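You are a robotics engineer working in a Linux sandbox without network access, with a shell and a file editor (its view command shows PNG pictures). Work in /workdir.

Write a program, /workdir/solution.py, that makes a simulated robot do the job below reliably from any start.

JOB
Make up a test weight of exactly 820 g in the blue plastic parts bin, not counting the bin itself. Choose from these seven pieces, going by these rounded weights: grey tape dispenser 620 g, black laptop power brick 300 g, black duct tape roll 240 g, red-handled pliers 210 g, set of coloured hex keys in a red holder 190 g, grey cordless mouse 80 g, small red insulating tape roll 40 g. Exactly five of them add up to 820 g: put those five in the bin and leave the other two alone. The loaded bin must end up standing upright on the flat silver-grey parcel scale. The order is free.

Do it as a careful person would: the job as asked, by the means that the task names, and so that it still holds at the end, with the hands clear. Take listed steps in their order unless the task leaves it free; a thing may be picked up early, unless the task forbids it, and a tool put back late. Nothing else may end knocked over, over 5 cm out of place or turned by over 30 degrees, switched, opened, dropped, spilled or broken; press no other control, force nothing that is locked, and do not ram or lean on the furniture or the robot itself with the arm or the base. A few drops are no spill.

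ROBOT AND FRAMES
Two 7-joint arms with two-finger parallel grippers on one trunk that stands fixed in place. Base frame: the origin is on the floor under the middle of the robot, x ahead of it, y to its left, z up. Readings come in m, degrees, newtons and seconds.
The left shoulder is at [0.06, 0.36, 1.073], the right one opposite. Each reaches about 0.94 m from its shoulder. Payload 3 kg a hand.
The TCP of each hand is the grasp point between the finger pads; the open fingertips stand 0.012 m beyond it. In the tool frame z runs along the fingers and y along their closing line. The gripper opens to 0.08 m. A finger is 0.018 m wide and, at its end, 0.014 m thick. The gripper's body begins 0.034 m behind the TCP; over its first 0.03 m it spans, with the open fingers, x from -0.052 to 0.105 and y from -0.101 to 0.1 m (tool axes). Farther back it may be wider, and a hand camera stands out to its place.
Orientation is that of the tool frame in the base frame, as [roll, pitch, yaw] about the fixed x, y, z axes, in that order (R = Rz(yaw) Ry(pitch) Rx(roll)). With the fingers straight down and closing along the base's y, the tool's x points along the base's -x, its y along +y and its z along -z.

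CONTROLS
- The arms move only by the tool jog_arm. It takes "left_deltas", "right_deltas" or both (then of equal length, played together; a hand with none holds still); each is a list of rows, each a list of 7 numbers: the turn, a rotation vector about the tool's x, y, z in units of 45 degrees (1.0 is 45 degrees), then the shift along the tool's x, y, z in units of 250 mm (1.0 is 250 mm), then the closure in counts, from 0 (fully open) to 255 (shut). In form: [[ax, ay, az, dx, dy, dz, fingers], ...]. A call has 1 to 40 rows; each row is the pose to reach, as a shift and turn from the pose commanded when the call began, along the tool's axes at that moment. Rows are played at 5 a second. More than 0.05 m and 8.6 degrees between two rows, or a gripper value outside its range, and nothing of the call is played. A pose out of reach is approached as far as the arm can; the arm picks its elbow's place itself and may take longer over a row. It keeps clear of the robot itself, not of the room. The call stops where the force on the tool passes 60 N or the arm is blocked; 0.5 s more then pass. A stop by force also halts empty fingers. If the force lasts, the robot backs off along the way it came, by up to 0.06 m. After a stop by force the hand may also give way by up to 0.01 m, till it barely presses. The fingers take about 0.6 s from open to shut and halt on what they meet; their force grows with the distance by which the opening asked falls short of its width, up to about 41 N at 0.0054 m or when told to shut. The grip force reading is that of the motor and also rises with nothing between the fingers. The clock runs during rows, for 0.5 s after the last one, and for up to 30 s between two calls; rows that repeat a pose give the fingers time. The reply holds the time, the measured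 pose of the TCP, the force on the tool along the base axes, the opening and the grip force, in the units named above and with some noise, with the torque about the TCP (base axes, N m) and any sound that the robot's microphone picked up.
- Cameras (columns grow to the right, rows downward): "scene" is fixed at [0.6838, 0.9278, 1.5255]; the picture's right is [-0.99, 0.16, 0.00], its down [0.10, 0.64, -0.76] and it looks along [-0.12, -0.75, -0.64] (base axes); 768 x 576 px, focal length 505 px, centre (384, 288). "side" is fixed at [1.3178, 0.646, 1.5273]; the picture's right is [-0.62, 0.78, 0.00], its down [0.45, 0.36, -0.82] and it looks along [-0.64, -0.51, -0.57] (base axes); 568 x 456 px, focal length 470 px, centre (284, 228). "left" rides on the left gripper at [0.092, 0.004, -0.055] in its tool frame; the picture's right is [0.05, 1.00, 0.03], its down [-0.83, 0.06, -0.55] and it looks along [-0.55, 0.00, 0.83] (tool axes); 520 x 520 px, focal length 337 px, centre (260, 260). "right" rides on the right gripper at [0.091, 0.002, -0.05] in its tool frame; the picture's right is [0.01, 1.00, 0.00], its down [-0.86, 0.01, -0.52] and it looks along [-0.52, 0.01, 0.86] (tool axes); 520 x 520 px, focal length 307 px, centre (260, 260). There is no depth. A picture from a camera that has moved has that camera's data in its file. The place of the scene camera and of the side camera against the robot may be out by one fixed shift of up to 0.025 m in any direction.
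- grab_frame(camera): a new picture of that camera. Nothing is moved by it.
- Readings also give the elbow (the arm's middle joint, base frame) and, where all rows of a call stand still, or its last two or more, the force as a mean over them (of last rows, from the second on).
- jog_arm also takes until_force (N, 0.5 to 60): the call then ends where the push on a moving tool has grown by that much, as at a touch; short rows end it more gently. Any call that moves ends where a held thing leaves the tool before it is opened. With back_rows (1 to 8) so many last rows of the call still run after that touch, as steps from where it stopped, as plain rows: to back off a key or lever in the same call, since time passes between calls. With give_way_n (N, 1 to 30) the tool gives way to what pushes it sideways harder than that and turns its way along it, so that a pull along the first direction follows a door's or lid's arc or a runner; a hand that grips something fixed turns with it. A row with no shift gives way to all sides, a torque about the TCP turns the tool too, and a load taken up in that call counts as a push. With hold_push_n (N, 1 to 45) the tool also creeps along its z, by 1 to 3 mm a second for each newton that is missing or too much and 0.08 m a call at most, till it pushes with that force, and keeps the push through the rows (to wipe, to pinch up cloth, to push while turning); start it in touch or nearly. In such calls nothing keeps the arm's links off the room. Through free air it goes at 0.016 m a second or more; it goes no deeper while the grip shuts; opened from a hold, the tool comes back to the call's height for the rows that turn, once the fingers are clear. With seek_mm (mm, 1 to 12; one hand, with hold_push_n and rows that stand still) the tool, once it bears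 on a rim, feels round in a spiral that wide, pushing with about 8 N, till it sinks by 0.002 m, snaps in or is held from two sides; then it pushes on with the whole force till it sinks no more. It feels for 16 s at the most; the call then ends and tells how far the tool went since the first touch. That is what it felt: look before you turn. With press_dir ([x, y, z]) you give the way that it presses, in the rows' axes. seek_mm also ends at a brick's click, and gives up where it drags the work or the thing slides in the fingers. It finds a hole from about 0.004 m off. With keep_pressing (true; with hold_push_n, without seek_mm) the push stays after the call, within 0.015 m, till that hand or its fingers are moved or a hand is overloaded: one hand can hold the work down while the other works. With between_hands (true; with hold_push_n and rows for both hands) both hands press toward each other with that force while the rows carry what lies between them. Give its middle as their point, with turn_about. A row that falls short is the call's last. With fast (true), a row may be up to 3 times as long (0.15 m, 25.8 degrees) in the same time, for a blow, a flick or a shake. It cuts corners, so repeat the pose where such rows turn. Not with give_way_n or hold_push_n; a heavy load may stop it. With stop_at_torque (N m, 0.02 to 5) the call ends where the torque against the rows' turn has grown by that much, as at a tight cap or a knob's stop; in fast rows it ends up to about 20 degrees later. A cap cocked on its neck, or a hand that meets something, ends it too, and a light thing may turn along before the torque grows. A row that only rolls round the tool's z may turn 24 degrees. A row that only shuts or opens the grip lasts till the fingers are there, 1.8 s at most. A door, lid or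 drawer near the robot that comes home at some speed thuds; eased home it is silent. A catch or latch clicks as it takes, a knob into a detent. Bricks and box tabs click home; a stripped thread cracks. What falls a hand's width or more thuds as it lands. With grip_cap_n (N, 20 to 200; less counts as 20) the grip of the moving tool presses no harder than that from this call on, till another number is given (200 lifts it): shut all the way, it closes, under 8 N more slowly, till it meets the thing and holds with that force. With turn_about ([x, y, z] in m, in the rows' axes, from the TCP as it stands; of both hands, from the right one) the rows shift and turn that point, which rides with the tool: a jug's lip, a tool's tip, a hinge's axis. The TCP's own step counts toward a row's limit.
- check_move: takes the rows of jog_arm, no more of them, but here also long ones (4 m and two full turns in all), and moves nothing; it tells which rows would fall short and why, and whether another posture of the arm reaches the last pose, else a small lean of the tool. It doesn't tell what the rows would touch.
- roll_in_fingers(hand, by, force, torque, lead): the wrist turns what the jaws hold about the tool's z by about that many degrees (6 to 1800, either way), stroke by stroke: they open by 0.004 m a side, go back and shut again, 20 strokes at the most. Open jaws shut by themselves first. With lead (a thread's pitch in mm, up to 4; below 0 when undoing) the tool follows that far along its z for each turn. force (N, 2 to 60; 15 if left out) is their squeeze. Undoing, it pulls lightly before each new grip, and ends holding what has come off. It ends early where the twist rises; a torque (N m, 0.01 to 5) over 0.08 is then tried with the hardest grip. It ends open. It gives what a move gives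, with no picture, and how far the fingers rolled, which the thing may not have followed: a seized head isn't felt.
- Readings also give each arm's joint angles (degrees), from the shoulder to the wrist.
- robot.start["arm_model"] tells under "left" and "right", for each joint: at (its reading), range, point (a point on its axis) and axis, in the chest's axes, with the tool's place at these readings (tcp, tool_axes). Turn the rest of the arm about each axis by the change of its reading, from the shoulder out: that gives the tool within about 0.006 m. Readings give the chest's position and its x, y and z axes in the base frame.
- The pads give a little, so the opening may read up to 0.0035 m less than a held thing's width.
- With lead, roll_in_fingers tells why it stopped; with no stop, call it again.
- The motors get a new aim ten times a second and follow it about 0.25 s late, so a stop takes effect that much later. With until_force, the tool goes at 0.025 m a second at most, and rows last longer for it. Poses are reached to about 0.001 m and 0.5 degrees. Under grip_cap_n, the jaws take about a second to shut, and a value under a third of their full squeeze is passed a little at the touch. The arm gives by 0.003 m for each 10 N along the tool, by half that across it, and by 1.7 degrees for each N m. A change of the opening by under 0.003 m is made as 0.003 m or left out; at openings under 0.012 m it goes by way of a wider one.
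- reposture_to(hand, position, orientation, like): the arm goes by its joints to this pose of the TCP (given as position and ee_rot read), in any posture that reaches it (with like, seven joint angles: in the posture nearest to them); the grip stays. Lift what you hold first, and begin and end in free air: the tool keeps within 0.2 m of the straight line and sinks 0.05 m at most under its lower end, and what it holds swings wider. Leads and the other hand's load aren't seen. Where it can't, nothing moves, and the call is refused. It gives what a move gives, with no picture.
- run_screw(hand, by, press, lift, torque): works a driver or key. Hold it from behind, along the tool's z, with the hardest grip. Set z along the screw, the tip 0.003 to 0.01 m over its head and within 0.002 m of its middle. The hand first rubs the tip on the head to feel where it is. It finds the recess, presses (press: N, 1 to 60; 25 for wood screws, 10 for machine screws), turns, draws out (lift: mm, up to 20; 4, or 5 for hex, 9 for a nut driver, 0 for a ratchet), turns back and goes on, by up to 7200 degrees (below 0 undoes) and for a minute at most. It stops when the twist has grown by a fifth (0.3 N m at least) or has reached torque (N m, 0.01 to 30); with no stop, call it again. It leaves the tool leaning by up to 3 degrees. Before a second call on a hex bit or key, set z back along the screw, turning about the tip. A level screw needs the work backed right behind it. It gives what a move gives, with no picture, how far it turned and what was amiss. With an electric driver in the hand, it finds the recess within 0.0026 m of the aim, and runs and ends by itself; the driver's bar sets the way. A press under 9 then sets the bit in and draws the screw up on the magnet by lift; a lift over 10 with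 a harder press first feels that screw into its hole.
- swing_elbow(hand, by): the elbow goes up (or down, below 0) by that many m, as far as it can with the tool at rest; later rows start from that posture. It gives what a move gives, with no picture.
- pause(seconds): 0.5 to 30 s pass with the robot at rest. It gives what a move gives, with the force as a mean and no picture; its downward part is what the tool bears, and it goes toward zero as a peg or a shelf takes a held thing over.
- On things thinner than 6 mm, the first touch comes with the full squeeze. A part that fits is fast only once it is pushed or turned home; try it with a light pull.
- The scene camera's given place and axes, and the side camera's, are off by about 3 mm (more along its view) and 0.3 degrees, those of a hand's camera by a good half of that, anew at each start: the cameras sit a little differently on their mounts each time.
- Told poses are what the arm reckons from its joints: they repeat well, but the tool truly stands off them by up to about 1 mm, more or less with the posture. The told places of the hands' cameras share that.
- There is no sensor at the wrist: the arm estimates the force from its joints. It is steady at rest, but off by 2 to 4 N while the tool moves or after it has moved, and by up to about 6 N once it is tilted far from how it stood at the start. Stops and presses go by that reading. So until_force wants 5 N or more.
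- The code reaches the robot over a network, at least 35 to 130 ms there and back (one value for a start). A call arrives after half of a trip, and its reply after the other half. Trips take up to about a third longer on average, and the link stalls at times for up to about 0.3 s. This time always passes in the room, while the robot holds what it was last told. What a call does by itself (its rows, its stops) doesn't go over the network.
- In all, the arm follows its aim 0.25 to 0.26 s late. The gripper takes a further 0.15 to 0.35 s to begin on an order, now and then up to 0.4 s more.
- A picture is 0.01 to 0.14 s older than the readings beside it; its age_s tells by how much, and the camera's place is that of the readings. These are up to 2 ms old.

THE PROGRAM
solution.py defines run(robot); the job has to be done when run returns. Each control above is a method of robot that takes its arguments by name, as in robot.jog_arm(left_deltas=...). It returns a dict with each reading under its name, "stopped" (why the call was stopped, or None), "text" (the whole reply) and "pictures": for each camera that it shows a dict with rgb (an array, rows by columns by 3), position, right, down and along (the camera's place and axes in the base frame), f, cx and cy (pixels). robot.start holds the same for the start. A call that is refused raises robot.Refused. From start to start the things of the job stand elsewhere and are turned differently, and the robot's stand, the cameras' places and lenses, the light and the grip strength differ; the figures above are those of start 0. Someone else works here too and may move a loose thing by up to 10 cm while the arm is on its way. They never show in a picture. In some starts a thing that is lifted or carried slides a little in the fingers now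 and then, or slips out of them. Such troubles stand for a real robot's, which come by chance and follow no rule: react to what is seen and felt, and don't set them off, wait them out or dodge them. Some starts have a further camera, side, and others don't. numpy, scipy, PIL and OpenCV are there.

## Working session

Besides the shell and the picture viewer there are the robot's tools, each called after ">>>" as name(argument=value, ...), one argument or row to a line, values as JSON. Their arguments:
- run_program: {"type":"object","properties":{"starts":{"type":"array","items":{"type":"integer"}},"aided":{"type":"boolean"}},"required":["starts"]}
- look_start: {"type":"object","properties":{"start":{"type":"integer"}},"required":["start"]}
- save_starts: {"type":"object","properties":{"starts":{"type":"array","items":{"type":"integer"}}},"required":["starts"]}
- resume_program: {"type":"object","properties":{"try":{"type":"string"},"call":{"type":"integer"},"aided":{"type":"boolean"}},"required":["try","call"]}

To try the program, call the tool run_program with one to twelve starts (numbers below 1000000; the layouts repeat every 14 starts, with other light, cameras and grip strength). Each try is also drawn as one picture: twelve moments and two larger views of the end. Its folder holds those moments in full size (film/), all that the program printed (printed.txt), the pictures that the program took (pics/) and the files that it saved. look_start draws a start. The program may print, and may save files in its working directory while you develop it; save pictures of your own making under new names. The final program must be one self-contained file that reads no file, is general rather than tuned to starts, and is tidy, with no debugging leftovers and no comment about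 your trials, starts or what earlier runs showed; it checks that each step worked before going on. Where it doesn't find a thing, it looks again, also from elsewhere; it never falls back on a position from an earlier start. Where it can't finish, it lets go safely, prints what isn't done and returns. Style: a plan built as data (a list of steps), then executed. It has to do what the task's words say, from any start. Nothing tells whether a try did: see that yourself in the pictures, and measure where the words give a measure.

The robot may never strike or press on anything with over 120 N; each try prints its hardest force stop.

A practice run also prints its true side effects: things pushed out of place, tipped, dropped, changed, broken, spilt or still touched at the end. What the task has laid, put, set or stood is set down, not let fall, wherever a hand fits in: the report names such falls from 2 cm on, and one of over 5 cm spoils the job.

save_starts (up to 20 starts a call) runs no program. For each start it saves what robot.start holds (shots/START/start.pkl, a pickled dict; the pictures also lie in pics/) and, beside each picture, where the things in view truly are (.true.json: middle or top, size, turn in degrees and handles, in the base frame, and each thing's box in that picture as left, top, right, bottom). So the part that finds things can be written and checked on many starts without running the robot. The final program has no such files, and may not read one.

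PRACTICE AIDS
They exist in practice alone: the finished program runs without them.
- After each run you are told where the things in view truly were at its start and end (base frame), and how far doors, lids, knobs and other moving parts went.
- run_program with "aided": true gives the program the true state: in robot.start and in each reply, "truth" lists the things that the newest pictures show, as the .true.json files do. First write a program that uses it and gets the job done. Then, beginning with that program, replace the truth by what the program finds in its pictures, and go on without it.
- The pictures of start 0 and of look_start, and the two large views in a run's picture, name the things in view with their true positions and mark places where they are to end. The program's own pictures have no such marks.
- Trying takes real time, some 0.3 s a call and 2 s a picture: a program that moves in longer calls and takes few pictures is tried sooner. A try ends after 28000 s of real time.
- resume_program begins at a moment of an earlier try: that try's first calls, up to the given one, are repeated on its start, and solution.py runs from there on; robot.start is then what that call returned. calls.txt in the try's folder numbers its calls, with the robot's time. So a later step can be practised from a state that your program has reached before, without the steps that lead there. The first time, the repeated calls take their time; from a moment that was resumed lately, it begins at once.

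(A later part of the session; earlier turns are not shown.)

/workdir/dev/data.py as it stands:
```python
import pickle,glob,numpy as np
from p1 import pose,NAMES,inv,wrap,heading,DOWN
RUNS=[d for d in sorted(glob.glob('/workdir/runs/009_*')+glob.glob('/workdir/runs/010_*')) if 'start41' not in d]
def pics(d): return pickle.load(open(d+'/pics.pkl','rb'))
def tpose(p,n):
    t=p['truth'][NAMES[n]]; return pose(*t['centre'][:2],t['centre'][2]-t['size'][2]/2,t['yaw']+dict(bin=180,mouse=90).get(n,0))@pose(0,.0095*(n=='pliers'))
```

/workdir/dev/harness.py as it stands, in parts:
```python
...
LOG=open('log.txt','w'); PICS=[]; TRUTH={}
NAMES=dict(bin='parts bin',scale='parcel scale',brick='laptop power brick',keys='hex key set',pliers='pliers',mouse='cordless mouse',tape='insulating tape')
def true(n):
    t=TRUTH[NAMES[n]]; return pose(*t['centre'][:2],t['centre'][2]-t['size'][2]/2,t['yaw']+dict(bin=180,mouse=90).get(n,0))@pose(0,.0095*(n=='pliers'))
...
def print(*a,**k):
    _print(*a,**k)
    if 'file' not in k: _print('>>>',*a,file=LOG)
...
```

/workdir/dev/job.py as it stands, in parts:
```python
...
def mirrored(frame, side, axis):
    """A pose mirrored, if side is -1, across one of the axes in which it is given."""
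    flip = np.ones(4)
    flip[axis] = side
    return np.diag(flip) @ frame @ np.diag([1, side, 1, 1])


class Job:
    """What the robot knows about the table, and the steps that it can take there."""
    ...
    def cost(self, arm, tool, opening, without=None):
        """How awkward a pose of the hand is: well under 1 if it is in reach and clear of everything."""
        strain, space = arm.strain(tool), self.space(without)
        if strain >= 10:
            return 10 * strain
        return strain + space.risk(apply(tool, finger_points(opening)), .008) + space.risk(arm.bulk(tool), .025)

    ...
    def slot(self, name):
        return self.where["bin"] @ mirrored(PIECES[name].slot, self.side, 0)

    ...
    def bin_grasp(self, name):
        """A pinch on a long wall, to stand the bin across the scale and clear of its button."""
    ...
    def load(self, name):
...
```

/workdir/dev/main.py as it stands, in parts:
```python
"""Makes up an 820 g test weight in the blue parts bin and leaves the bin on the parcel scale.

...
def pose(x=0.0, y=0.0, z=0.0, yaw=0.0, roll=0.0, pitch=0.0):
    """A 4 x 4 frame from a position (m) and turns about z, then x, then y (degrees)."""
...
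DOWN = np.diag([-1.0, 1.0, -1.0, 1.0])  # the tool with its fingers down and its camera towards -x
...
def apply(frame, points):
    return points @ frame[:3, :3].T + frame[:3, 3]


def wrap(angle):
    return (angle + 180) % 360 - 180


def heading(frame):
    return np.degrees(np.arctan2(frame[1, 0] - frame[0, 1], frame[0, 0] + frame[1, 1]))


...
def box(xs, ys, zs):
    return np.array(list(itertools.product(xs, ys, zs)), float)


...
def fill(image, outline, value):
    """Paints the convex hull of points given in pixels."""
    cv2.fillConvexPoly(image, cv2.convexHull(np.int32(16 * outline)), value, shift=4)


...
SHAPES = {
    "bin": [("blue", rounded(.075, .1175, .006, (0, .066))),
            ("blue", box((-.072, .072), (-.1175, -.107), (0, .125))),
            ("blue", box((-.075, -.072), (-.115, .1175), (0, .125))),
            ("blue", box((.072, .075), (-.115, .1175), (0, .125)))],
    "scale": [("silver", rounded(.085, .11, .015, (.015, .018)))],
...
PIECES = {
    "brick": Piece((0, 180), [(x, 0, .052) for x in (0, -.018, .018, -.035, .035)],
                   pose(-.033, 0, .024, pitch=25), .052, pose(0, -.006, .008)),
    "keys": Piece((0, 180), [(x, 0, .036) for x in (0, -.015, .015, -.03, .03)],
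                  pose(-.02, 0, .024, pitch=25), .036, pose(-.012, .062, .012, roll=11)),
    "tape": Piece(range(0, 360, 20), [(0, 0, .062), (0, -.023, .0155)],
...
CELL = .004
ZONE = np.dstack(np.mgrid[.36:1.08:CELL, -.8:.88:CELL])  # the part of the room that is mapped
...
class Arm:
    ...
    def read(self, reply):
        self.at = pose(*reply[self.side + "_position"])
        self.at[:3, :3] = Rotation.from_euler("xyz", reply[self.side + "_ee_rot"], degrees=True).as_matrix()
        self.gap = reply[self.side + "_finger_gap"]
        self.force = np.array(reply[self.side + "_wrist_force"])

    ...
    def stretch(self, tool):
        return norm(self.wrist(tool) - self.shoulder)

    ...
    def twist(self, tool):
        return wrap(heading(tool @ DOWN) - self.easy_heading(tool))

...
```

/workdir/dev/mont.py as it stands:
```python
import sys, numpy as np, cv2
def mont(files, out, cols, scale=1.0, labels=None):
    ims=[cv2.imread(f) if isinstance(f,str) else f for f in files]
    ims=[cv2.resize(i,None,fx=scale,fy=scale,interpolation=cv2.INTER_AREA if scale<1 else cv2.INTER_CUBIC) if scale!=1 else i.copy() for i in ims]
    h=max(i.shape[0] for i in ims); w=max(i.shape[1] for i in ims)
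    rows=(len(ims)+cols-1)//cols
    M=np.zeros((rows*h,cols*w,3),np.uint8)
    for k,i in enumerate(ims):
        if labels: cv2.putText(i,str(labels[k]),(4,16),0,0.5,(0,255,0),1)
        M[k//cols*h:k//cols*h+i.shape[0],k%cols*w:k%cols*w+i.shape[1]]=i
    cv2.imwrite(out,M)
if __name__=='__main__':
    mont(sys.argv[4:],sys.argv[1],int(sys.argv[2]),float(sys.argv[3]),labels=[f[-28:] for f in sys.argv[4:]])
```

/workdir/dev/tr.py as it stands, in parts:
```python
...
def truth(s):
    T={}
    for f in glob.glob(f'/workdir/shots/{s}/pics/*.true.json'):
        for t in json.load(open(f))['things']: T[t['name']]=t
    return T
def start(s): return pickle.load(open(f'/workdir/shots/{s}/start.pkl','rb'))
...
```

```bash
cd /workdir; for s in 41 1; do echo == $s; grep -v 'tour' runs/012_start$s/log.txt | cut -c1-260; done
```

```text
== 41
 31 t71 r travel<feel_table  [816.5, -344.4, 850.6] F [-0.3, -1.3, -0.9] gap 0.0201 0.1 
 32 t76 r feel_table  [816.1, -344.3, 788.7] F [-0.1, -1.4, 1.8] gap 0.0201 0.0 STOP stopped in row 21 (right hand): the forc
 33 t78 r feel_table  [816.0, -343.9, 890.6] F [1.2, -2.5, -2.7] gap 0.0201 0.0 
  ## survey bin at [ 0.638 -0.142  0.776] 29 err [-1.  1.  1.] 0
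  ## survey scale at [ 0.607 -0.442  0.776] -104 err [0.  1.7 0.5] -0
  ## survey brick at [0.674 0.426 0.776] 52 err [-1.   1.   0.5] -1
  ## survey tape at [0.596 0.102 0.776] 0 err [ 0.5 -1.5  1. ] 110
  ## survey pliers at [0.718 0.279 0.776] 9 err [-1.4 -2.4  0.5] 1
  ## survey keys at [0.705 0.154 0.776] 82 err [0.  3.7 0.5] -179
  ## survey mouse at [0.784 0.078 0.776] 44 err [-1.  -1.5  0.5] 1
 34 t90 r travel<look_at<inspect scale [658.9, -455.9, 1006.3] F [0.4, -0.6, 0.9] gap 0.0201 0.1 
 35 t92 r look_at<inspect<move_bin scale [659.0, -455.7, 1006.2] F [0.3, -0.6, 0.8] gap 0.0802 0.0 
 36   pic#14 r look_at<inspect<move_bin scale true in tool [56.0, -1.1, -220.5] yaw -90 tilt 0 at [0.607, -0.444, 0.785] -104.0
  ## inspect scale at [ 0.604 -0.441  0.776] -104 err [-2.8  2.7  0.5] -0 0.481
 37 t99 r travel<look_at<inspect bin [611.1, -95.2, 1043.8] F [0.7, -2.0, 0.5] gap 0.0802 0.0 
 38   pic#15 r look_at<inspect<pick bin true in tool [48.1, 0.2, -207.6] yaw -90 tilt 0 at [0.639, -0.143, 0.838] -151.0
  ## inspect bin at [ 0.638 -0.142  0.776] 30 err [-0.5  1.   1. ] 1 0.581
  ## grasp bin  0.107 right [0.073 0.    0.105] [90.  0.  0.] 0.03 (array([ 0.618, -0.445]), np.float64(-14.408552151108223))
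 39 t103 r travel<pick<move_bin bin [702.2, -105.7, 941.4] F [1.1, -1.0, 1.7] gap 0.03 0.0 
 40 t107 r pick<move_bin bin [701.9, -105.7, 881.2] F [0.1, -2.3, 1.9] gap 0.03 0.0 
 41 t108 r pick<move_bin bin [702.1, -105.6, 881.9] F [0.3, -1.5, 1.5] gap 0.003 24.0 
 42   pic#16 r pick<move_bin bin true in tool [-1.5, 73.0, -43.4] yaw -90 tilt 0 at [0.639, -0.143, 0.839] -151.0
 43 t109 r set_down<move_bin bin [702.3, -105.6, 910.9] F [-0.2, -2.9, -3.3] gap 0.003 24.7 
 44 t113 r travel<set_down<move_bin bin [689.2, -463.5, 933.9] F [0.9, -1.4, -4.3] gap 0.003 24.0 
 45   pic#17 r set_down<move_bin bin true in tool [-2.5, 71.9, -45.8] yaw -91 tilt 2 at [0.619, -0.448, 0.888] 165.0
 46 t116 r set_down<move_bin bin [689.2, -463.0, 900.0] F [-0.2, -2.4, 1.3] gap 0.003 24.0 STOP stopped in row 11 (right hand): the forc
 47 t117 r let_go<set_down<move_bin bin [688.6, -462.9, 899.7] F [0.5, -1.0, 1.5] gap 0.0148 0.1 
 48 t119 r let_go<set_down<move_bin bin [687.5, -463.1, 944.8] F [1.4, -1.2, -2.0] gap 0.0148 0.0 
 49 t124 r travel<look_at<inspect bin [665.9, -458.3, 1061.2] F [1.8, -1.1, 0.1] gap 0.0148 0.1 
 50 t125 r look_at<inspect<check_bin bin [665.8, -458.4, 1061.3] F [1.6, -1.1, 0.1] gap 0.0802 0.0 
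 51   pic#18 r look_at<inspect<check_bin bin true in tool [48.6, -1.4, -204.4] yaw 0 tilt 0 at [0.618, -0.447, 0.857] 166.0
  ## inspect bin at [ 0.618 -0.445  0.794] -14 err [-0.4  2.3  0. ] -0 0.503
 52 t129 r travel<travel<look_at brick [433.4, -420.2, 1143.9] F [-0.2, -1.8, 1.2] gap 0.0802 0.1 
>>> put the power brick in the bin: the right arm stopped short (out of reach)
 53   pic#19 l   
 54   pic#20 r   
== 1
 31 t69 r travel<travel<feel_table  [440.3, -420.1, 1149.9] F [-0.4, -0.8, 0.8] gap 0.0801 0.0 
 32 t76 l travel<feel_table  [551.1, 880.6, 856.6] F [0.5, -1.2, -0.1] gap 0.0199 0.0 
 33 t80 l feel_table  [551.0, 880.6, 799.2] F [0.8, -1.9, 0.0] gap 0.0199 0.0 STOP stopped in row 19 (left hand): the force
 34 t82 l feel_table  [552.4, 879.4, 896.0] F [0.4, -1.3, 0.7] gap 0.0199 0.1 
  ## survey bin at [ 0.672 -0.136  0.787] -76 err [-0.5 -0.2  0.5] -0
  ## survey scale at [ 0.774 -0.368  0.787] -136 err [-0.5  1.   1. ] 0
  ## survey brick at [0.769 0.184 0.787] 24 err [0.  1.2 1. ] -179
  ## survey tape at [0.624 0.094 0.787] 0 err [ 0.5 -1.   0.5] -70
  ## survey pliers at [0.659 0.333 0.787] 8 err [-1.2 -2.4  1. ] 0
  ## survey keys at [0.642 0.241 0.787] 29 err [-5.5 -5.   1. ] -0
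  ## survey mouse at [0.686 0.588 0.787] 71 err [-0.  -1.7  1. ] 1
 35 t97 l travel<travel<look_at scale [439.6, 420.1, 1149.8] F [1.7, -0.2, 1.2] gap 0.0199 0.1 
 36 t101 r travel<look_at<inspect scale [778.3, -371.9, 1025.0] F [0.4, -1.0, 0.3] gap 0.0801 0.0 
 37   pic#14 r look_at<inspect<move_bin scale true in tool [54.9, -1.1, -223.4] yaw -90 tilt 0 at [0.775, -0.369, 0.795] -136.0
  ## inspect scale at [ 0.772 -0.367  0.787] -135 err [-2.5  2.2  1. ] 1 0.599
 38 t110 r travel<look_at<inspect bin [620.9, -149.6, 1054.1] F [-1.2, -0.7, -1.2] gap 0.0801 0.1 
 39 t111 r travel<look_at<inspect bin [621.0, -149.8, 1054.1] F [-1.4, -1.2, -1.0] gap 0.0801 0.0 
 40   pic#15 r look_at<inspect<pick bin true in tool [49.2, -1.1, -206.3] yaw 90 tilt 0 at [0.673, -0.136, 0.849] 104.0
  ## inspect bin at [ 0.672 -0.134  0.787] -77 err [-0.5  1.8  0.5] -1 0.541
  ## grasp bin  0.276 right [0.073 0.    0.105] [-90.   0.   0.] 0.03 (array([ 0.782, -0.377]), np.float64(134.97739758996087))
 41 t115 r travel<pick<move_bin bin [689.9, -207.1, 952.6] F [0.0, -1.9, 0.5] gap 0.0301 0.0 
 42 t118 r pick<move_bin bin [689.8, -206.8, 892.3] F [0.8, 0.8, -1.5] gap 0.0301 0.0 
 43 t119 r pick<move_bin bin [690.0, -206.8, 892.6] F [-0.3, 0.5, 1.8] gap 0.0032 38.7 
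 44   pic#16 r pick<move_bin bin true in tool [-0.7, -70.9, -44.3] yaw 90 tilt 0 at [0.675, -0.137, 0.849] 103.0
 45 t121 r set_down<move_bin bin [689.4, -206.8, 922.2] F [-0.2, 0.6, -6.4] gap 0.0032 38.9 
 46 t127 r travel<set_down<move_bin bin [730.9, -325.7, 946.2] F [-0.8, 0.6, -6.7] gap 0.0032 39.2 
 47   pic#17 r set_down<move_bin bin true in tool [-1.1, -72.2, -45.6] yaw 90 tilt 1 at [0.781, -0.378, 0.901] -45.0
 48 t130 r set_down<move_bin bin [731.5, -325.1, 910.7] F [-1.3, -1.1, -2.5] gap 0.0032 38.6 STOP stopped in row 11 (right hand): the forc
 49 t132 r let_go<set_down<move_bin bin [731.2, -325.6, 910.4] F [-0.9, -0.8, -2.8] gap 0.015 0.1 
 50 t133 r let_go<set_down<move_bin bin [731.5, -325.8, 955.3] F [-0.8, -0.4, -1.5] gap 0.015 0.0 
 51 t138 r travel<look_at<inspect bin [745.2, -341.4, 1071.5] F [0.3, -0.7, -1.1] gap 0.015 0.0 
 52 t140 r look_at<inspect<check_bin bin [745.2, -341.4, 1071.4] F [0.3, -0.8, -1.1] gap 0.0801 0.0 
 53   pic#18 r look_at<inspect<check_bin bin true in tool [47.0, 1.7, -205.8] yaw -0 tilt 0 at [0.782, -0.379, 0.867] -45.0
  ## inspect bin at [ 0.78  -0.379  0.805] 135 err [-1.6 -0.2  0.5] -0 0.556
 54 t146 r travel<travel<look_at brick [442.5, -424.0, 1151.0] F [1.9, -0.1, 1.3] gap 0.0801 0.0 
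 55 t152 l travel<look_at<inspect brick [750.9, 175.9, 965.3] F [1.3, -0.9, 0.3] gap 0.0199 0.0 
 56 t153 l look_at<inspect<pick brick [750.8, 176.0, 965.3] F [1.3, -1.0, 0.3] gap 0.0801 0.0 
 57   pic#19 l look_at<inspect<pick brick true in tool [20.1, -1.4, -165.2] yaw 180 tilt 0 at [0.769, 0.183, 0.8] -157.0
  ## inspect brick at [0.77  0.184 0.787] 23 err [1.2 0.7 1. ] 180 0.895
  ## grasp brick  0.329 left [0.    0.    0.015] [-0.  0.  0.] 0.068 (array([ 0.68 , -0.064]), np.float64(0.0))
 58 t156 l travel<pick<load brick [769.1, 182.7, 862.0] F [0.8, -0.9, -0.3] gap 0.0679 0.0 
 59 t159 l pick<load brick [769.4, 182.7, 802.6] F [0.4, -2.0, 0.9] gap 0.0679 0.0 
 60 t161 l pick<load brick [769.2, 182.7, 802.4] F [-0.5, -2.1, 0.9] gap 0.0522 39.3 
 61   pic#20 l pick<load brick true in tool [-0.1, 0.3, -2.4] yaw -180 tilt 0 at [0.769, 0.183, 0.8] -157.0
 62 t162 l set_down<load brick [768.7, 182.8, 831.9] F [-0.4, -1.3, -3.0] gap 0.0522 38.8 
 63 t166 l travel<set_down<load brick [678.5, -64.9, 837.8] F [0.5, -0.6, -3.5] gap 0.0522 38.9 
 64   pic#21 l set_down<load brick true in tool [0.5, 0.9, -2.8] yaw 180 tilt 0 at [0.679, -0.064, 0.835] 180.0
 65 t169 l set_down<load brick [677.9, -65.4, 802.5] F [0.3, -0.9, 2.0] gap 0.0522 39.2 
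 66 t170 l let_go<set_down<load brick [678.1, -64.5, 800.7] F [0.2, -0.8, 0.6] gap 0.064 0.0 
 67 t172 l let_go<set_down<load brick [678.3, -64.1, 845.5] F [0.5, -1.7, 1.4] gap 0.064 0.0 
 68 t178 l travel<travel<look_at brick [439.6, 420.5, 1150.1] F [2.5, -2.0, -0.3] gap 0.064 0.1 
 69 t182 r travel<look_at<inspect brick [699.9, -65.4, 968.3] F [1.6, 0.6, -3.0] gap 0.0801 0.1 
 70   pic#22 r look_at<inspect<pick brick true in tool [24.2, -2.1, -168.0] yaw 180 tilt 0 at [0.678, -0.065, 0.8] 180.0
  ## inspect brick at [ 0.678 -0.064  0.787] -0 err [0.5 0.7 1. ] 180 0.796
  ## grasp brick  0.006 right [-0.033  0.     0.024] [-0.  0. 25.] 0.068 None
 71 t185 r travel<pick<load brick [643.8, -64.0, 875.0] F [-1.0, -0.1, -1.6] gap 0.0679 0.1 
 72 t188 r pick<load brick [643.7, -63.5, 815.4] F [-0.8, -1.3, -0.7] gap 0.0679 0.0 
 73 t190 r pick<load brick [643.6, -63.4, 815.5] F [1.8, -0.3, -2.6] gap 0.0518 38.7 
 74   pic#23 r pick<load brick true in tool [37.7, -0.8, 0.8] yaw 180 tilt 0 at [0.678, -0.064, 0.8] 180.0
 75 t192 r load brick [644.0, -63.4, 844.8] F [-0.5, 0.9, -6.0] gap 0.0518 38.7 
 76 t198 r travel<load brick [808.9, -399.8, 971.9] F [-0.9, -1.7, -5.2] gap 0.0518 39.1 
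 77   pic#24 r load brick true in tool [37.5, 0.6, 0.5] yaw 180 tilt 2 at [0.784, -0.376, 0.957] -45.0
 78 t204 r load brick [807.8, -396.9, 837.7] F [-0.2, -1.0, 1.0] gap 0.0518 39.1 
 79   pic#25 r load brick true in tool [37.2, 1.1, -0.3] yaw 180 tilt 1 at [0.783, -0.374, 0.822] -45.0
 80 t206 r let_go<load brick [807.7, -396.9, 837.8] F [-0.4, -0.1, -2.0] gap 0.0577 0.0 
 81 t208 r let_go<load brick [807.1, -398.3, 879.5] F [0.5, 0.6, -2.2] gap 0.0577 0.0 
 82 t210 r travel<look_at<inspect bin [743.2, -343.4, 1071.2] F [0.0, -3.1, -0.4] gap 0.0577 0.0 
 83 t212 r look_at<inspect<check_bin bin [743.3, -343.4, 1071.2] F [0.0, -3.1, -0.5] gap 0.0798 0.1 
 84   pic#26 r look_at<inspect<check_bin bin true in tool [47.2, -1.2, -205.2] yaw 0 tilt 0 at [0.781, -0.378, 0.867] -45.0
  ## inspect bin at [ 0.779 -0.378  0.805] 135 err [-1.6 -0.2  0.5] -0 0.56
  ## loaded brick at [ 0.78  -0.37   0.813] 137 err [-3.4  4.1  5. ] -178 in bin [ 1. -4. 17.] tilt 0 0.604
 85 t218 r travel<look_at<inspect keys [593.2, 213.3, 966.0] F [2.2, 0.6, -0.6] gap 0.0798 0.1 
>>> put the hex keys in the bin: the right arm stopped short (out of reach)
 86   pic#27 l   
 87   pic#28 r   
```

```bash
cd /workdir; for s in 6; do echo == $s; grep -v 'tour' runs/012_start$s/log.txt | cut -c1-260 | tail -n 75; done; echo == 0; tail -n 12 runs/012_start0/log.txt | cut -c1-260
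```

```text
== 6
 55   pic#19 l look_at<inspect<pick brick true in tool [24.9, 0.9, -165.1] yaw 0 tilt 0 at [0.732, 0.145, 0.784] -161.0
  ## inspect brick at [0.735 0.146 0.77 ] 19 err [3.2 1.  0.5] 180 0.671
  ## grasp brick  0.41 left [0.    0.    0.015] [180.   0.   0.] 0.068 (array([0.616, 0.   ]), np.float64(90.0))
 56 t143 l travel<pick<load brick [735.7, 145.9, 846.5] F [-0.3, 0.2, -1.0] gap 0.068 0.0 
 57 t146 l pick<load brick [736.1, 146.0, 787.3] F [0.3, 0.0, -0.4] gap 0.068 0.1 
 58 t148 l pick<load brick [736.0, 146.1, 786.8] F [1.1, 0.1, -1.4] gap 0.0519 35.2 
 59   pic#20 l pick<load brick true in tool [4.2, -0.2, -2.8] yaw 1 tilt 0 at [0.732, 0.145, 0.784] -161.0
 60 t149 l set_down<load brick [736.0, 145.4, 816.9] F [0.0, -0.5, -3.9] gap 0.0519 34.6 
 61 t152 l travel<set_down<load brick [617.2, -0.3, 821.1] F [0.1, 0.3, -4.1] gap 0.0519 35.1 
 62   pic#21 l set_down<load brick true in tool [4.7, -0.2, -2.1] yaw 0 tilt 1 at [0.617, -0.005, 0.819] -90.0
 63 t155 l set_down<load brick [617.2, -0.5, 786.8] F [0.8, -0.2, 1.2] gap 0.0519 35.1 
 64 t157 l let_go<set_down<load brick [617.1, -0.4, 786.8] F [-0.9, 0.2, -0.9] gap 0.064 0.1 
 65 t159 l let_go<set_down<load brick [617.3, -0.1, 829.6] F [0.4, 0.4, -0.8] gap 0.064 0.1 
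 66 t165 l travel<travel<look_at brick [439.6, 420.3, 1149.8] F [-0.1, -0.4, -1.0] gap 0.064 0.1 
 67 t170 r travel<look_at<inspect brick [616.2, 54.0, 938.8] F [-0.4, 1.8, 0.7] gap 0.0799 0.2 
 68   pic#22 r look_at<inspect<pick brick true in tool [20.9, -0.8, -164.3] yaw -180 tilt 0 at [0.617, -0.005, 0.784] -90.0
  ## inspect brick at [ 0.617 -0.004  0.77 ] 90 err [0.5 1.3 0.5] -180 0.8
  ## grasp brick  0.0 right [-0.033  0.     0.024] [-0.  0. 25.] 0.068 None
 69 t173 r travel<pick<load brick [617.5, -36.8, 853.8] F [1.1, 2.6, -0.3] gap 0.068 0.0 
 70 t176 r pick<load brick [617.9, -37.5, 793.5] F [-0.9, 0.7, 0.3] gap 0.068 0.0 
 71 t178 r pick<load brick [617.7, -37.6, 793.6] F [0.4, 0.5, -0.2] gap 0.0519 35.2 
 72   pic#23 r pick<load brick true in tool [33.6, -0.6, 5.1] yaw -180 tilt 0 at [0.618, -0.005, 0.784] -89.0
 73 t180 r load brick [618.1, -37.1, 823.4] F [0.8, 2.2, -3.1] gap 0.0519 35.5 
 74 t184 r travel<load brick [625.2, -432.4, 958.1] F [1.7, 1.7, -2.4] gap 0.0519 34.9 
 75   pic#24 r load brick true in tool [33.0, -0.2, 5.5] yaw -180 tilt 0 at [0.654, -0.418, 0.949] -153.0
 76 t190 r load brick [624.8, -432.8, 820.2] F [1.6, 1.8, -2.9] gap 0.0519 35.0 
 77   pic#25 r load brick true in tool [33.5, 0.0, 5.6] yaw -180 tilt 0 at [0.654, -0.418, 0.811] -153.0
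 78 t192 r let_go<load brick [624.9, -432.9, 820.5] F [0.9, 1.5, 0.9] gap 0.058 0.0 
 79 t193 r let_go<load brick [624.9, -431.8, 866.2] F [0.7, 1.3, 1.1] gap 0.058 0.0 
 80 t196 r travel<look_at<inspect bin [705.5, -398.4, 1056.0] F [3.0, 1.5, 0.6] gap 0.058 0.1 
 81 t198 r look_at<inspect<check_bin bin [705.3, -398.6, 1056.2] F [2.0, 1.6, 0.4] gap 0.0799 0.1 
 82   pic#26 r look_at<inspect<check_bin bin true in tool [50.1, 1.4, -205.9] yaw -180 tilt 0 at [0.658, -0.422, 0.851] 27.0
  ## inspect bin at [ 0.657 -0.423  0.788] -153 err [-1.  -0.7  0. ] -0 0.646
  ## loaded brick at [ 0.657 -0.418  0.796] 27 err [1.5 1.6 4.5] 180 in bin [ 2. -3. 18.] tilt 0 0.632
 83 t202 r travel<travel<look_at keys [440.2, -419.6, 1149.5] F [0.5, 1.1, -0.7] gap 0.0799 0.0 
 84 t206 l travel<look_at<inspect keys [714.5, 406.5, 941.5] F [1.2, 0.7, -0.5] gap 0.064 0.1 
 85 t207 l look_at<inspect<pick keys [714.5, 406.3, 941.9] F [1.1, 0.5, -0.3] gap 0.0799 0.1 
 86   pic#27 l look_at<inspect<pick keys true in tool [30.0, 3.5, -161.6] yaw 30 tilt 0 at [0.666, 0.413, 0.785] 26.0
  ## inspect keys at [0.659 0.41  0.77 ] 26 err [-6.5 -3.  -0.5] -0 0.532
  ## grasp keys  0.564 left [0.    0.    0.018] [ -0.   0. -30.] 0.044 (array([ 0.68 , -0.128]), np.float64(0.0))
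 87 t212 l travel<pick<load keys [660.4, 409.9, 849.0] F [-0.4, 0.4, -0.5] gap 0.044 0.1 
 88 t215 l pick<load keys [660.3, 409.3, 789.1] F [-0.9, -0.1, 0.2] gap 0.044 0.0 
 89 t216 l pick<load keys [660.2, 409.4, 789.0] F [0.4, 1.2, 2.0] gap 0.036 34.9 
 90   pic#28 l pick<load keys true in tool [3.9, 0.7, -6.9] yaw 0 tilt 0 at [0.666, 0.413, 0.785] 26.0
 91 t218 l set_down<load keys [660.1, 409.8, 818.8] F [-0.6, 0.3, -1.6] gap 0.036 35.2 
 92 t222 l travel<set_down<load keys [681.5, -128.5, 825.0] F [-0.6, -1.0, -1.2] gap 0.036 35.0 
 93   pic#29 l set_down<load keys true in tool [3.6, 0.5, -6.7] yaw 0 tilt 0 at [0.688, -0.128, 0.821] 0.0
 94 t225 l set_down<load keys [681.4, -128.4, 789.4] F [-0.2, 0.1, 0.2] gap 0.036 34.8 
 95 t226 l let_go<set_down<load keys [681.3, -128.6, 788.1] F [0.0, 0.3, 0.5] gap 0.048 0.0 
 96 t228 l let_go<set_down<load keys [680.8, -128.9, 832.6] F [-1.2, -0.2, 0.1] gap 0.048 0.1 
 97 t235 l travel<travel<look_at keys [439.3, 420.4, 1149.7] F [0.6, 0.2, 0.0] gap 0.048 0.1 
 98 t240 r travel<look_at<inspect keys [700.7, -128.6, 948.5] F [0.0, 0.8, 0.6] gap 0.0799 0.1 
 99   pic#30 r look_at<inspect<pick keys true in tool [30.1, 1.5, -161.2] yaw -0 tilt 0 at [0.688, -0.128, 0.785] 0.0
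  ## inspect keys at [ 0.678 -0.129  0.77 ] 0 err [-10.   -0.5  -0.5] 0 0.613
  ## grasp keys  0.004 right [-0.02   0.     0.024] [-0.  0. 25.] 0.052 None
100 t243 r travel<pick<load keys [658.4, -128.9, 854.1] F [0.7, 0.8, 1.3] gap 0.0519 0.0 
101 t246 r pick<load keys [657.9, -129.0, 793.2] F [0.4, 1.1, 2.2] gap 0.0519 0.0 
102 t248 r pick<load keys [657.9, -128.9, 793.4] F [0.9, 1.2, 1.2] gap 0.036 35.1 
103   pic#31 r pick<load keys true in tool [30.8, 0.7, 5.2] yaw -0 tilt 0 at [0.688, -0.128, 0.785] 0.0
104 t249 r load keys [658.1, -129.2, 823.6] F [0.8, 1.6, -0.9] gap 0.036 34.9 
105 t254 r travel<load keys [654.7, -488.7, 957.5] F [1.6, 2.2, -1.5] gap 0.036 34.8 
106   pic#32 r load keys true in tool [31.7, 0.2, 5.3] yaw 3 tilt 11 at [0.683, -0.476, 0.949] 27.0
107 t260 r load keys [654.2, -488.5, 823.9] F [1.9, 2.0, -0.3] gap 0.036 35.1 
108   pic#33 r load keys true in tool [32.2, -0.1, 5.1] yaw 3 tilt 11 at [0.683, -0.476, 0.815] 27.0
109 t261 r let_go<load keys [654.5, -489.0, 824.4] F [0.5, 1.9, 0.3] gap 0.042 0.0 
110 t263 r let_go<load keys [654.5, -488.6, 869.7] F [2.1, 1.2, -0.3] gap 0.042 0.1 
111 t266 r travel<look_at<inspect bin [705.6, -398.0, 1056.7] F [2.1, 0.8, 2.7] gap 0.042 0.1 
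112 t267 r look_at<inspect<check_bin bin [705.6, -398.1, 1056.5] F [2.2, 0.8, 2.6] gap 0.0799 0.1 
113   pic#34 r look_at<inspect<check_bin bin true in tool [50.2, 0.1, -206.3] yaw -180 tilt 0 at [0.658, -0.422, 0.851] 27.0
  ## inspect bin at [ 0.658 -0.422  0.788] -153 err [-0.  -0.5  0. ] -0 0.647
  ## loaded keys at [ 0.68  -0.483  0.8  ] 26 err [-3.1 -5.2  7.5] -1 in bin [ 3. 61. 19.] tilt 0 0.571
114 t272 r travel<look_at<inspect tape [532.6, 190.8, 1054.9] F [0.9, 0.8, -1.2] gap 0.0799 0.0  ('right hand out of reach, approached as far as the arm can', 'row 19 (row 19: the arm would meet the other arm; short by 0.013 m and 2.0 degrees)')
>>> put the insulating tape in the bin: the right arm stopped short (out of reach)
115   pic#35 l   
116   pic#36 r   
== 0
 34 t90 r travel<look_at<inspect scale [793.5, -388.7, 1014.4] F [-1.5, -0.9, 0.3] gap 0.0208 0.0 
 35 t91 r look_at<inspect<move_bin scale [793.5, -388.7, 1014.3] F [-1.2, -0.9, 0.3] gap 0.08 0.1 
 36   pic#14 r look_at<inspect<move_bin scale true in tool [50.8, 2.6, -221.5] yaw -120 tilt 0 at [0.827, -0.428, 0.793] -172.0
  ## inspect scale at [ 0.827 -0.429  0.784] -172 err [ 0.3 -1.  -0.3] -0 0.717
 37 t100 r travel<look_at<inspect bin [660.4, -184.5, 1050.6] F [0.1, 0.5, 0.0] gap 0.08 0.0 
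 38 t102 r travel<look_at<inspect bin [653.9, -173.8, 1051.0] F [-0.6, -1.1, -0.6] gap 0.08 0.1 
 39   pic#15 r look_at<inspect<pick bin true in tool [46.9, -0.5, -207.0] yaw 89 tilt 0 at [0.704, -0.151, 0.846] 113.0
  ## inspect bin at [ 0.703 -0.152  0.784] -67 err [-0.7 -1.   0.2] 0 0.669
  ## grasp bin  119.191 right [0.073 0.    0.105] [-90.   0.   0.] 0.03 (array([ 0.829, -0.443]), np.float64(121.58240688487614))
>>> stand the bin on the scale: the parts bin is out of reach
 40   pic#16 l   
 41   pic#17 r   
```

```bash
cd /workdir; tail -n 6 runs/012_start41/calls.txt | cut -c1-700; echo; tail -n 5 runs/012_start1/calls.txt | cut -c1-700; ls runs/012_start41 runs/012_start41/pics | head -50; cat dev/pv.py; cat dev/u1.py
```

```text
49 123.8 s jog_arm
50 125.4 s jog_arm
51 125.5 s grab_frame
52 129.0 s jog_arm
53 129.1 s grab_frame
54 129.2 s grab_frame

83 211.7 s jog_arm
84 211.7 s grab_frame
85 217.5 s jog_arm
86 217.5 s grab_frame
87 217.6 s grab_frame
runs/012_start41:
calls.txt
film
film.png
log.txt
pics
pics.pkl
printed.txt
solution.py

runs/012_start41/pics:
000_left.json
000_left.png
000_right.json
000_right.png
000_scene.json
000_scene.png
000_side.json
000_side.png
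003_left.json
003_left.png
006_left.json
006_left.png
008_left.json
008_left.png
011_left.json
011_left.png
013_left.json
013_left.png
016_left.json
016_left.png
018_left.json
018_left.png
022_right.json
022_right.png
024_right.json
024_right.png
027_right.json
027_right.png
029_right.json
029_right.png
032_right.json
032_right.png
034_right.json
034_right.png
037_right.json
037_right.png
046_right.json
046_right.png
049_right.json
import sys,pickle,glob,re,cv2
from mont import mont
def folder(n):
    n=str(n)
    if '_' in n: a,b=n.split('_'); return glob.glob(f'/workdir/runs/{int(a):03d}_start{b}')[0]
    return glob.glob(f'/workdir/runs/{int(n):03d}_*')[0]
def load(n):
    P=pickle.load(open((n if '/' in str(n) else folder(n))+'/pics.pkl','rb'))
    for p in P:
        if 'jpg' in p: p['rgb']=cv2.imdecode(p['jpg'],1)
    return P
if __name__=='__main__':
    P=[(n,i,p) for n in sys.argv[1].split(',') for i,p in enumerate(load(n)) if re.search(sys.argv[2],f"#{i} {p['tag']} {p['cam']}")]
    mont([p['rgb'][...,::-1].copy() for n,i,p in P],'/workdir/view/a.jpg',int(sys.argv[3]),float(sys.argv[4]),[f"{n} {i} {p['tag'].split('<')[0]}" for n,i,p in P]); print(len(P))
import glob,time,sys
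from main import *
from pv import load; from mont import mont
from data import tpose
def show(H,table,truth):
    im=cv2.applyColorMap(np.uint8(np.clip(H/.15,0,1)*255),cv2.COLORMAP_JET); im[H==0]=60; im[~table]=0
    im=cv2.resize(im,None,fx=1.8,fy=1.8,interpolation=cv2.INTER_NEAREST)
    for t in truth.values():
        if 'size' not in t or t['size'][2]<.03 or 'mouse' in t['name']: continue
        P=apply(pose(*t['centre'],t.get('yaw',0)),box((-.5,.5),(-.5,.5),[0])*t['size'])[[0,1,3,2]]
        uv=np.int32(((P[:,:2]-ZONE[0,0])/CELL*1.8)[:,::-1]); cv2.polylines(im,[uv],True,(255,255,255))
        m=np.zeros(H.shape,np.uint8); fill(m,uv/1.8,1)
        if m.any(): cv2.putText(im,'%d/%d'%(H[m>0].max()*100,t['size'][2]*100),tuple(map(int,uv.max(0)-[30,-10])),0,.4,(255,255,255))
    return im
def prep(d):
    P=[p for p in load(d)][:14]; V=[View(p,p['tool'],p['gap']) for p in P]; truth={}
    for p in P: truth.update(p['truth'])
    G=[[v for v,p in zip(V,P) if p['cam']==c] for c in('left','right')]
    for g in G:
        pal=palette(g)
        for v in g: v.classify(*pal)
    q=dict(truth=truth); z0=tpose(q,'bin')[2,3]; print(d[-7:],'dz %.1f'%((table_height(V)-z0)*1000),end=' ')
    for g in G:
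        o=camera_offset(g,z0)
        for v in g: v.eye+=v.tool[:3,:3]@o
    return V,q,z0
if __name__=='__main__':
  ims=[]
  for d in sorted(glob.glob('/workdir/runs/'+sys.argv[1])):
    t=time.time(); V,q,z0=prep(d)
    table=table_top(V,z0); K={}
    for n in SHAPES:
        F=refine(n,search(n,V,z0,table),V); T=tpose(q,n)
        if n=='scale': F=facing(F,V)
        K[n]=F; B=search(n,V,z0,table&(norm(ZONE-T[:2,3],axis=-1)>.12))
        print(n[:2],'%.2f %.2f %1.0f %4.0f'%(quality(n,F,V),quality(n,B,V),norm((F-T)[:2,3])*1000,wrap(heading(F)-heading(T))),end='|')
    ims.append(show(clutter_map(V,z0,table,K),table,q['truth'])); print('%.0fs'%(time.time()-t))
  mont(ims,'/workdir/view/a.jpg',2,1)
```

```bash
cd /workdir/dev; cat data.py; ls ../shots/0 ../shots/0/pics; cat > u3.py <<'EOF'
import pickle,json,glob,sys,time
src=open('main.py').read()+open('job.py').read()
def DBG(*a): pass
exec(src)
from data import tpose
np.set_printoptions(precision=3,suppress=True,linewidth=200)
NAMES=dict(bin='parts bin',scale='parcel scale',brick='laptop power brick',keys='hex key set',pliers='pliers',mouse='cordless mouse',tape='insulating tape')
class R: pass
def make(s):
    r=R(); r.start=pickle.load(open(f'../shots/{s}/start.pkl','rb')); job=Job(r); truth={}
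    for f in glob.glob(f'../shots/{s}/**/*.true.json',recursive=True):
        j=json.load(open(f))
        for t in (j if isinstance(j,list) else j.get('things',j.get('truth'))): truth[t['name']]=t
    q=dict(truth=truth); job.truth=truth
    job.where={n:tpose(q,n) for n in SHAPES}; job.ground=job.where['bin'][2,3]
    job.clutter=np.zeros(ZONE.shape[:2],np.float32)
    for t in truth.values():
        if t['name'] in NAMES.values() or 'size' not in t: continue
        P=apply(pose(*t['centre'],t.get('yaw',0)),box((-.5,.5),(-.5,.5),[0])*t['size'])
        m=np.zeros_like(job.clutter); fill(m,((P[:,:2]-ZONE[0,0])/CELL)[:,::-1],t['centre'][2]+t['size'][2]/2-job.ground); job.clutter=np.maximum(job.clutter,m)
    job.table=(ZONE[...,0]>.53)&(ZONE[...,1]>-.65); job.loader=job.arms[1]
    return job
if __name__=='__main__':
  for s in range(14):
    job=make(s); g=job.bin_grasp('bin'); a=job.loader
    print(s,'scale',job.where['scale'][:2,3],round(heading(job.where['scale'])),'cost %.2f'%g.cost,'rel',round(wrap(heading(g.goal)-heading(job.where['scale']))))
    for side in (1,-1):
        print('   ',side,[(n[:2],round(a.stretch(T),3),round(a.twist(T)),round(job.cost(a,T,p.width,'bin'),2)) for n,p in PIECES.items() for T in [g.goal@mirrored(p.slot@p.hold,side,0)@DOWN]].__str__().replace('np.float64',''))
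EOF
python3 u3.py
```

```text
import pickle,glob,numpy as np
from p1 import pose,NAMES,inv,wrap,heading,DOWN
RUNS=[d for d in sorted(glob.glob('/workdir/runs/009_*')+glob.glob('/workdir/runs/010_*')) if 'start41' not in d]
def pics(d): return pickle.load(open(d+'/pics.pkl','rb'))
def tpose(p,n):
    t=p['truth'][NAMES[n]]; return pose(*t['centre'][:2],t['centre'][2]-t['size'][2]/2,t['yaw']+dict(bin=180,mouse=90).get(n,0))@pose(0,.0095*(n=='pliers'))
../shots/0:
pics
start.pkl

../shots/0/pics:
000_left.json
000_left.png
000_left.true.json
000_right.json
000_right.png
000_right.true.json
000_scene.json
000_scene.png
000_scene.true.json
000_side.json
000_side.png
000_side.true.json
0 scale [ 0.827 -0.428] -172 cost 118.79 rel -66
    1 [('br', (0.664), 85, (0.01)), ('ke', (0.638), 90, (0.01)), ('ta', (0.632), 87, (0.01)), ('mo', (0.656), 84, (0.01)), ('pl', (0.72), -6, (118.2))]
    -1 [('br', (0.729), -99, (126.77)), ('ke', (0.713), -99, (110.76)), ('ta', (0.675), -97, (0.02)), ('mo', (0.735), -98, (132.89)), ('pl', (0.72), -6, (118.2))]
1 scale [ 0.775 -0.369] -136 cost 0.27 rel -90
    1 [('br', (0.612), 92, (0.01)), ('ke', (0.587), 98, (0.02)), ('ta', (0.585), 95, (0.02)), ('mo', (0.602), 91, (0.01)), ('pl', (0.668), 1, (0.0))]
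    -1 [('br', (0.686), -92, (0.06)), ('ke', (0.672), -90, (0.01)), ('ta', (0.634), -89, (0.01)), ('mo', (0.693), -91, (0.08)), ('pl', (0.668), 1, (0.0))]
2 scale [ 0.663 -0.484] -88 cost 0.03 rel -90
    1 [('br', (0.504), 147, (0.1)), ('ke', (0.513), 155, (124.15)), ('ta', (0.527), 151, (112.68)), ('mo', (0.487), 147, (0.1)), ('pl', (0.534), 60, (0.0))]
    -1 [('br', (0.601), -32, (0.0)), ('ke', (0.607), -28, (0.0)), ('ta', (0.59), -27, (0.0)), ('mo', (0.609), -32, (0.0)), ('pl', (0.534), 60, (0.0))]
3 scale [ 0.684 -0.561] 165 cost 0.05 rel -90
    1 [('br', (0.576), 52, (0.0)), ('ke', (0.549), 55, (0.0)), ('ta', (0.523), 52, (0.0)), ('mo', (0.575), 50, (0.0)), ('pl', (0.612), -41, (0.0))]
    -1 [('br', (0.584), -134, (0.07)), ('ke', (0.558), -136, (0.07)), ('ta', (0.528), -133, (0.07)), ('mo', (0.584), -132, (0.06)), ('pl', (0.612), -41, (0.0))]
4 scale [ 0.737 -0.49 ] -56 cost 0.07 rel -90
    1 [('br', (0.578), 177, (198.34)), ('ke', (0.603), -177, (198.93)), ('ta', (0.624), 180, (208.63)), ('mo', (0.566), 178, (201.81)), ('pl', (0.586), 90, (0.01))]
    -1 [('br', (0.653), 1, (0.0)), ('ke', (0.669), 2, (0.0)), ('ta', (0.669), 3, (0.0)), ('mo', (0.658), -1, (0.0)), ('pl', (0.586), 90, (0.01))]
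5 scale [ 0.734 -0.456] 8 cost 0.19 rel -98
    1 [('br', (0.592), -131, (0.06)), ('ke', (0.621), -129, (0.06)), ('ta', (0.637), -131, (0.06)), ('mo', (0.591), -130, (0.06)), ('pl', (0.551), 141, (0.08))]
    -1 [('br', (0.581), 54, (0.0)), ('ke', (0.611), 51, (0.0)), ('ta', (0.63), 53, (0.0)), ('mo', (0.577), 52, (0.0)), ('pl', (0.551), 141, (0.08))]
6 scale [ 0.672 -0.416] 117 cost 0.08 rel 90
    1 [('br', (0.481), 166, (161.04)), ('ke', (0.502), 173, (185.37)), ('ta', (0.519), 170, (174.47)), ('mo', (0.466), 167, (164.02)), ('pl', (0.495), 79, (0.01))]
    -1 [('br', (0.565), -11, (0.0)), ('ke', (0.578), -8, (0.0)), ('ta', (0.571), -7, (0.0)), ('mo', (0.571), -12, (0.0)), ('pl', (0.495), 79, (0.01))]
7 scale [ 0.737 -0.399] -17 cost 0.04 rel 90
    1 [('br', (0.618), 33, (0.0)), ('ke', (0.595), 34, (0.0)), ('ta', (0.561), 32, (0.0)), ('mo', (0.621), 31, (0.0)), ('pl', (0.636), -60, (0.0))]
    -1 [('br', (0.592), -152, (115.61)), ('ke', (0.563), -156, (129.28)), ('ta', (0.543), -153, (119.28)), ('mo', (0.588), -151, (110.21)), ('pl', (0.636), -60, (0.0))]
8 scale [ 0.748 -0.448] 0 cost 0.03 rel 90
    1 [('br', (0.61), 54, (0.0)), ('ke', (0.582), 57, (0.0)), ('ta', (0.557), 54, (0.0)), ('mo', (0.608), 52, (0.0)), ('pl', (0.647), -39, (0.0))]
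    -1 [('br', (0.621), -132, (0.06)), ('ke', (0.595), -134, (0.07)), ('ta', (0.565), -131, (0.06)), ('mo', (0.622), -130, (0.06)), ('pl', (0.647), -39, (0.0))]
9 scale [ 0.733 -0.445] 102 cost 0.07 rel -90
    1 [('br', (0.639), -24, (0.0)), ('ke', (0.633), -27, (0.0)), ('ta', (0.6), -28, (0.0)), ('mo', (0.646), -24, (0.0)), ('pl', (0.592), -117, (0.04))]
    -1 [('br', (0.544), 154, (121.68)), ('ke', (0.531), 147, (0.1)), ('ta', (0.538), 150, (108.3)), ('mo', (0.529), 155, (123.81)), ('pl', (0.592), -117, (0.04))]
10 scale [ 0.695 -0.476] 103 cost 0.06 rel -90
    1 [('br', (0.604), -19, (0.0)), ('ke', (0.598), -23, (0.0)), ('ta', (0.564), -24, (0.0)), ('mo', (0.612), -20, (0.0)), ('pl', (0.564), -112, (0.03))]
    -1 [('br', (0.51), 158, (135.23)), ('ke', (0.495), 151, (109.6)), ('ta', (0.501), 154, (121.54)), ('mo', (0.497), 159, (137.85)), ('pl', (0.564), -112, (0.03))]
11 scale [ 0.739 -0.42 ] -139 cost 0.14 rel -90
    1 [('br', (0.578), 93, (0.02)), ('ke', (0.554), 100, (0.02)), ('ta', (0.552), 96, (0.02)), ('mo', (0.568), 92, (0.02)), ('pl', (0.635), 3, (0.0))]
    -1 [('br', (0.653), -90, (0.01)), ('ke', (0.64), -89, (0.01)), ('ta', (0.603), -87, (0.01)), ('mo', (0.66), -89, (0.01)), ('pl', (0.635), 3, (0.0))]
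12 scale [ 0.75  -0.343] 15 cost 0.03 rel 90
    1 [('br', (0.598), 60, (0.0)), ('ke', (0.57), 64, (0.0)), ('ta', (0.549), 61, (0.0)), ('mo', (0.596), 58, (0.0)), ('pl', (0.642), -32, (0.0))]
    -1 [('br', (0.621), -125, (0.05)), ('ke', (0.597), -127, (0.05)), ('ta', (0.564), -124, (0.05)), ('mo', (0.623), -124, (0.05)), ('pl', (0.642), -32, (0.0))]
13 scale [ 0.607 -0.444] -104 cost 0.10 rel 90
    1 [('br', (0.542), -50, (0.0)), ('ke', (0.545), -54, (0.0)), ('ta', (0.523), -55, (0.0)), ('mo', (0.55), -50, (0.0)), ('pl', (0.478), -142, (0.08))]
    -1 [('br', (0.443), 131, (0.06)), ('ke', (0.447), 122, (0.05)), ('ta', (0.459), 126, (0.05)), ('mo', (0.426), 131, (0.06)), ('pl', (0.478), -142, (0.08))]
```

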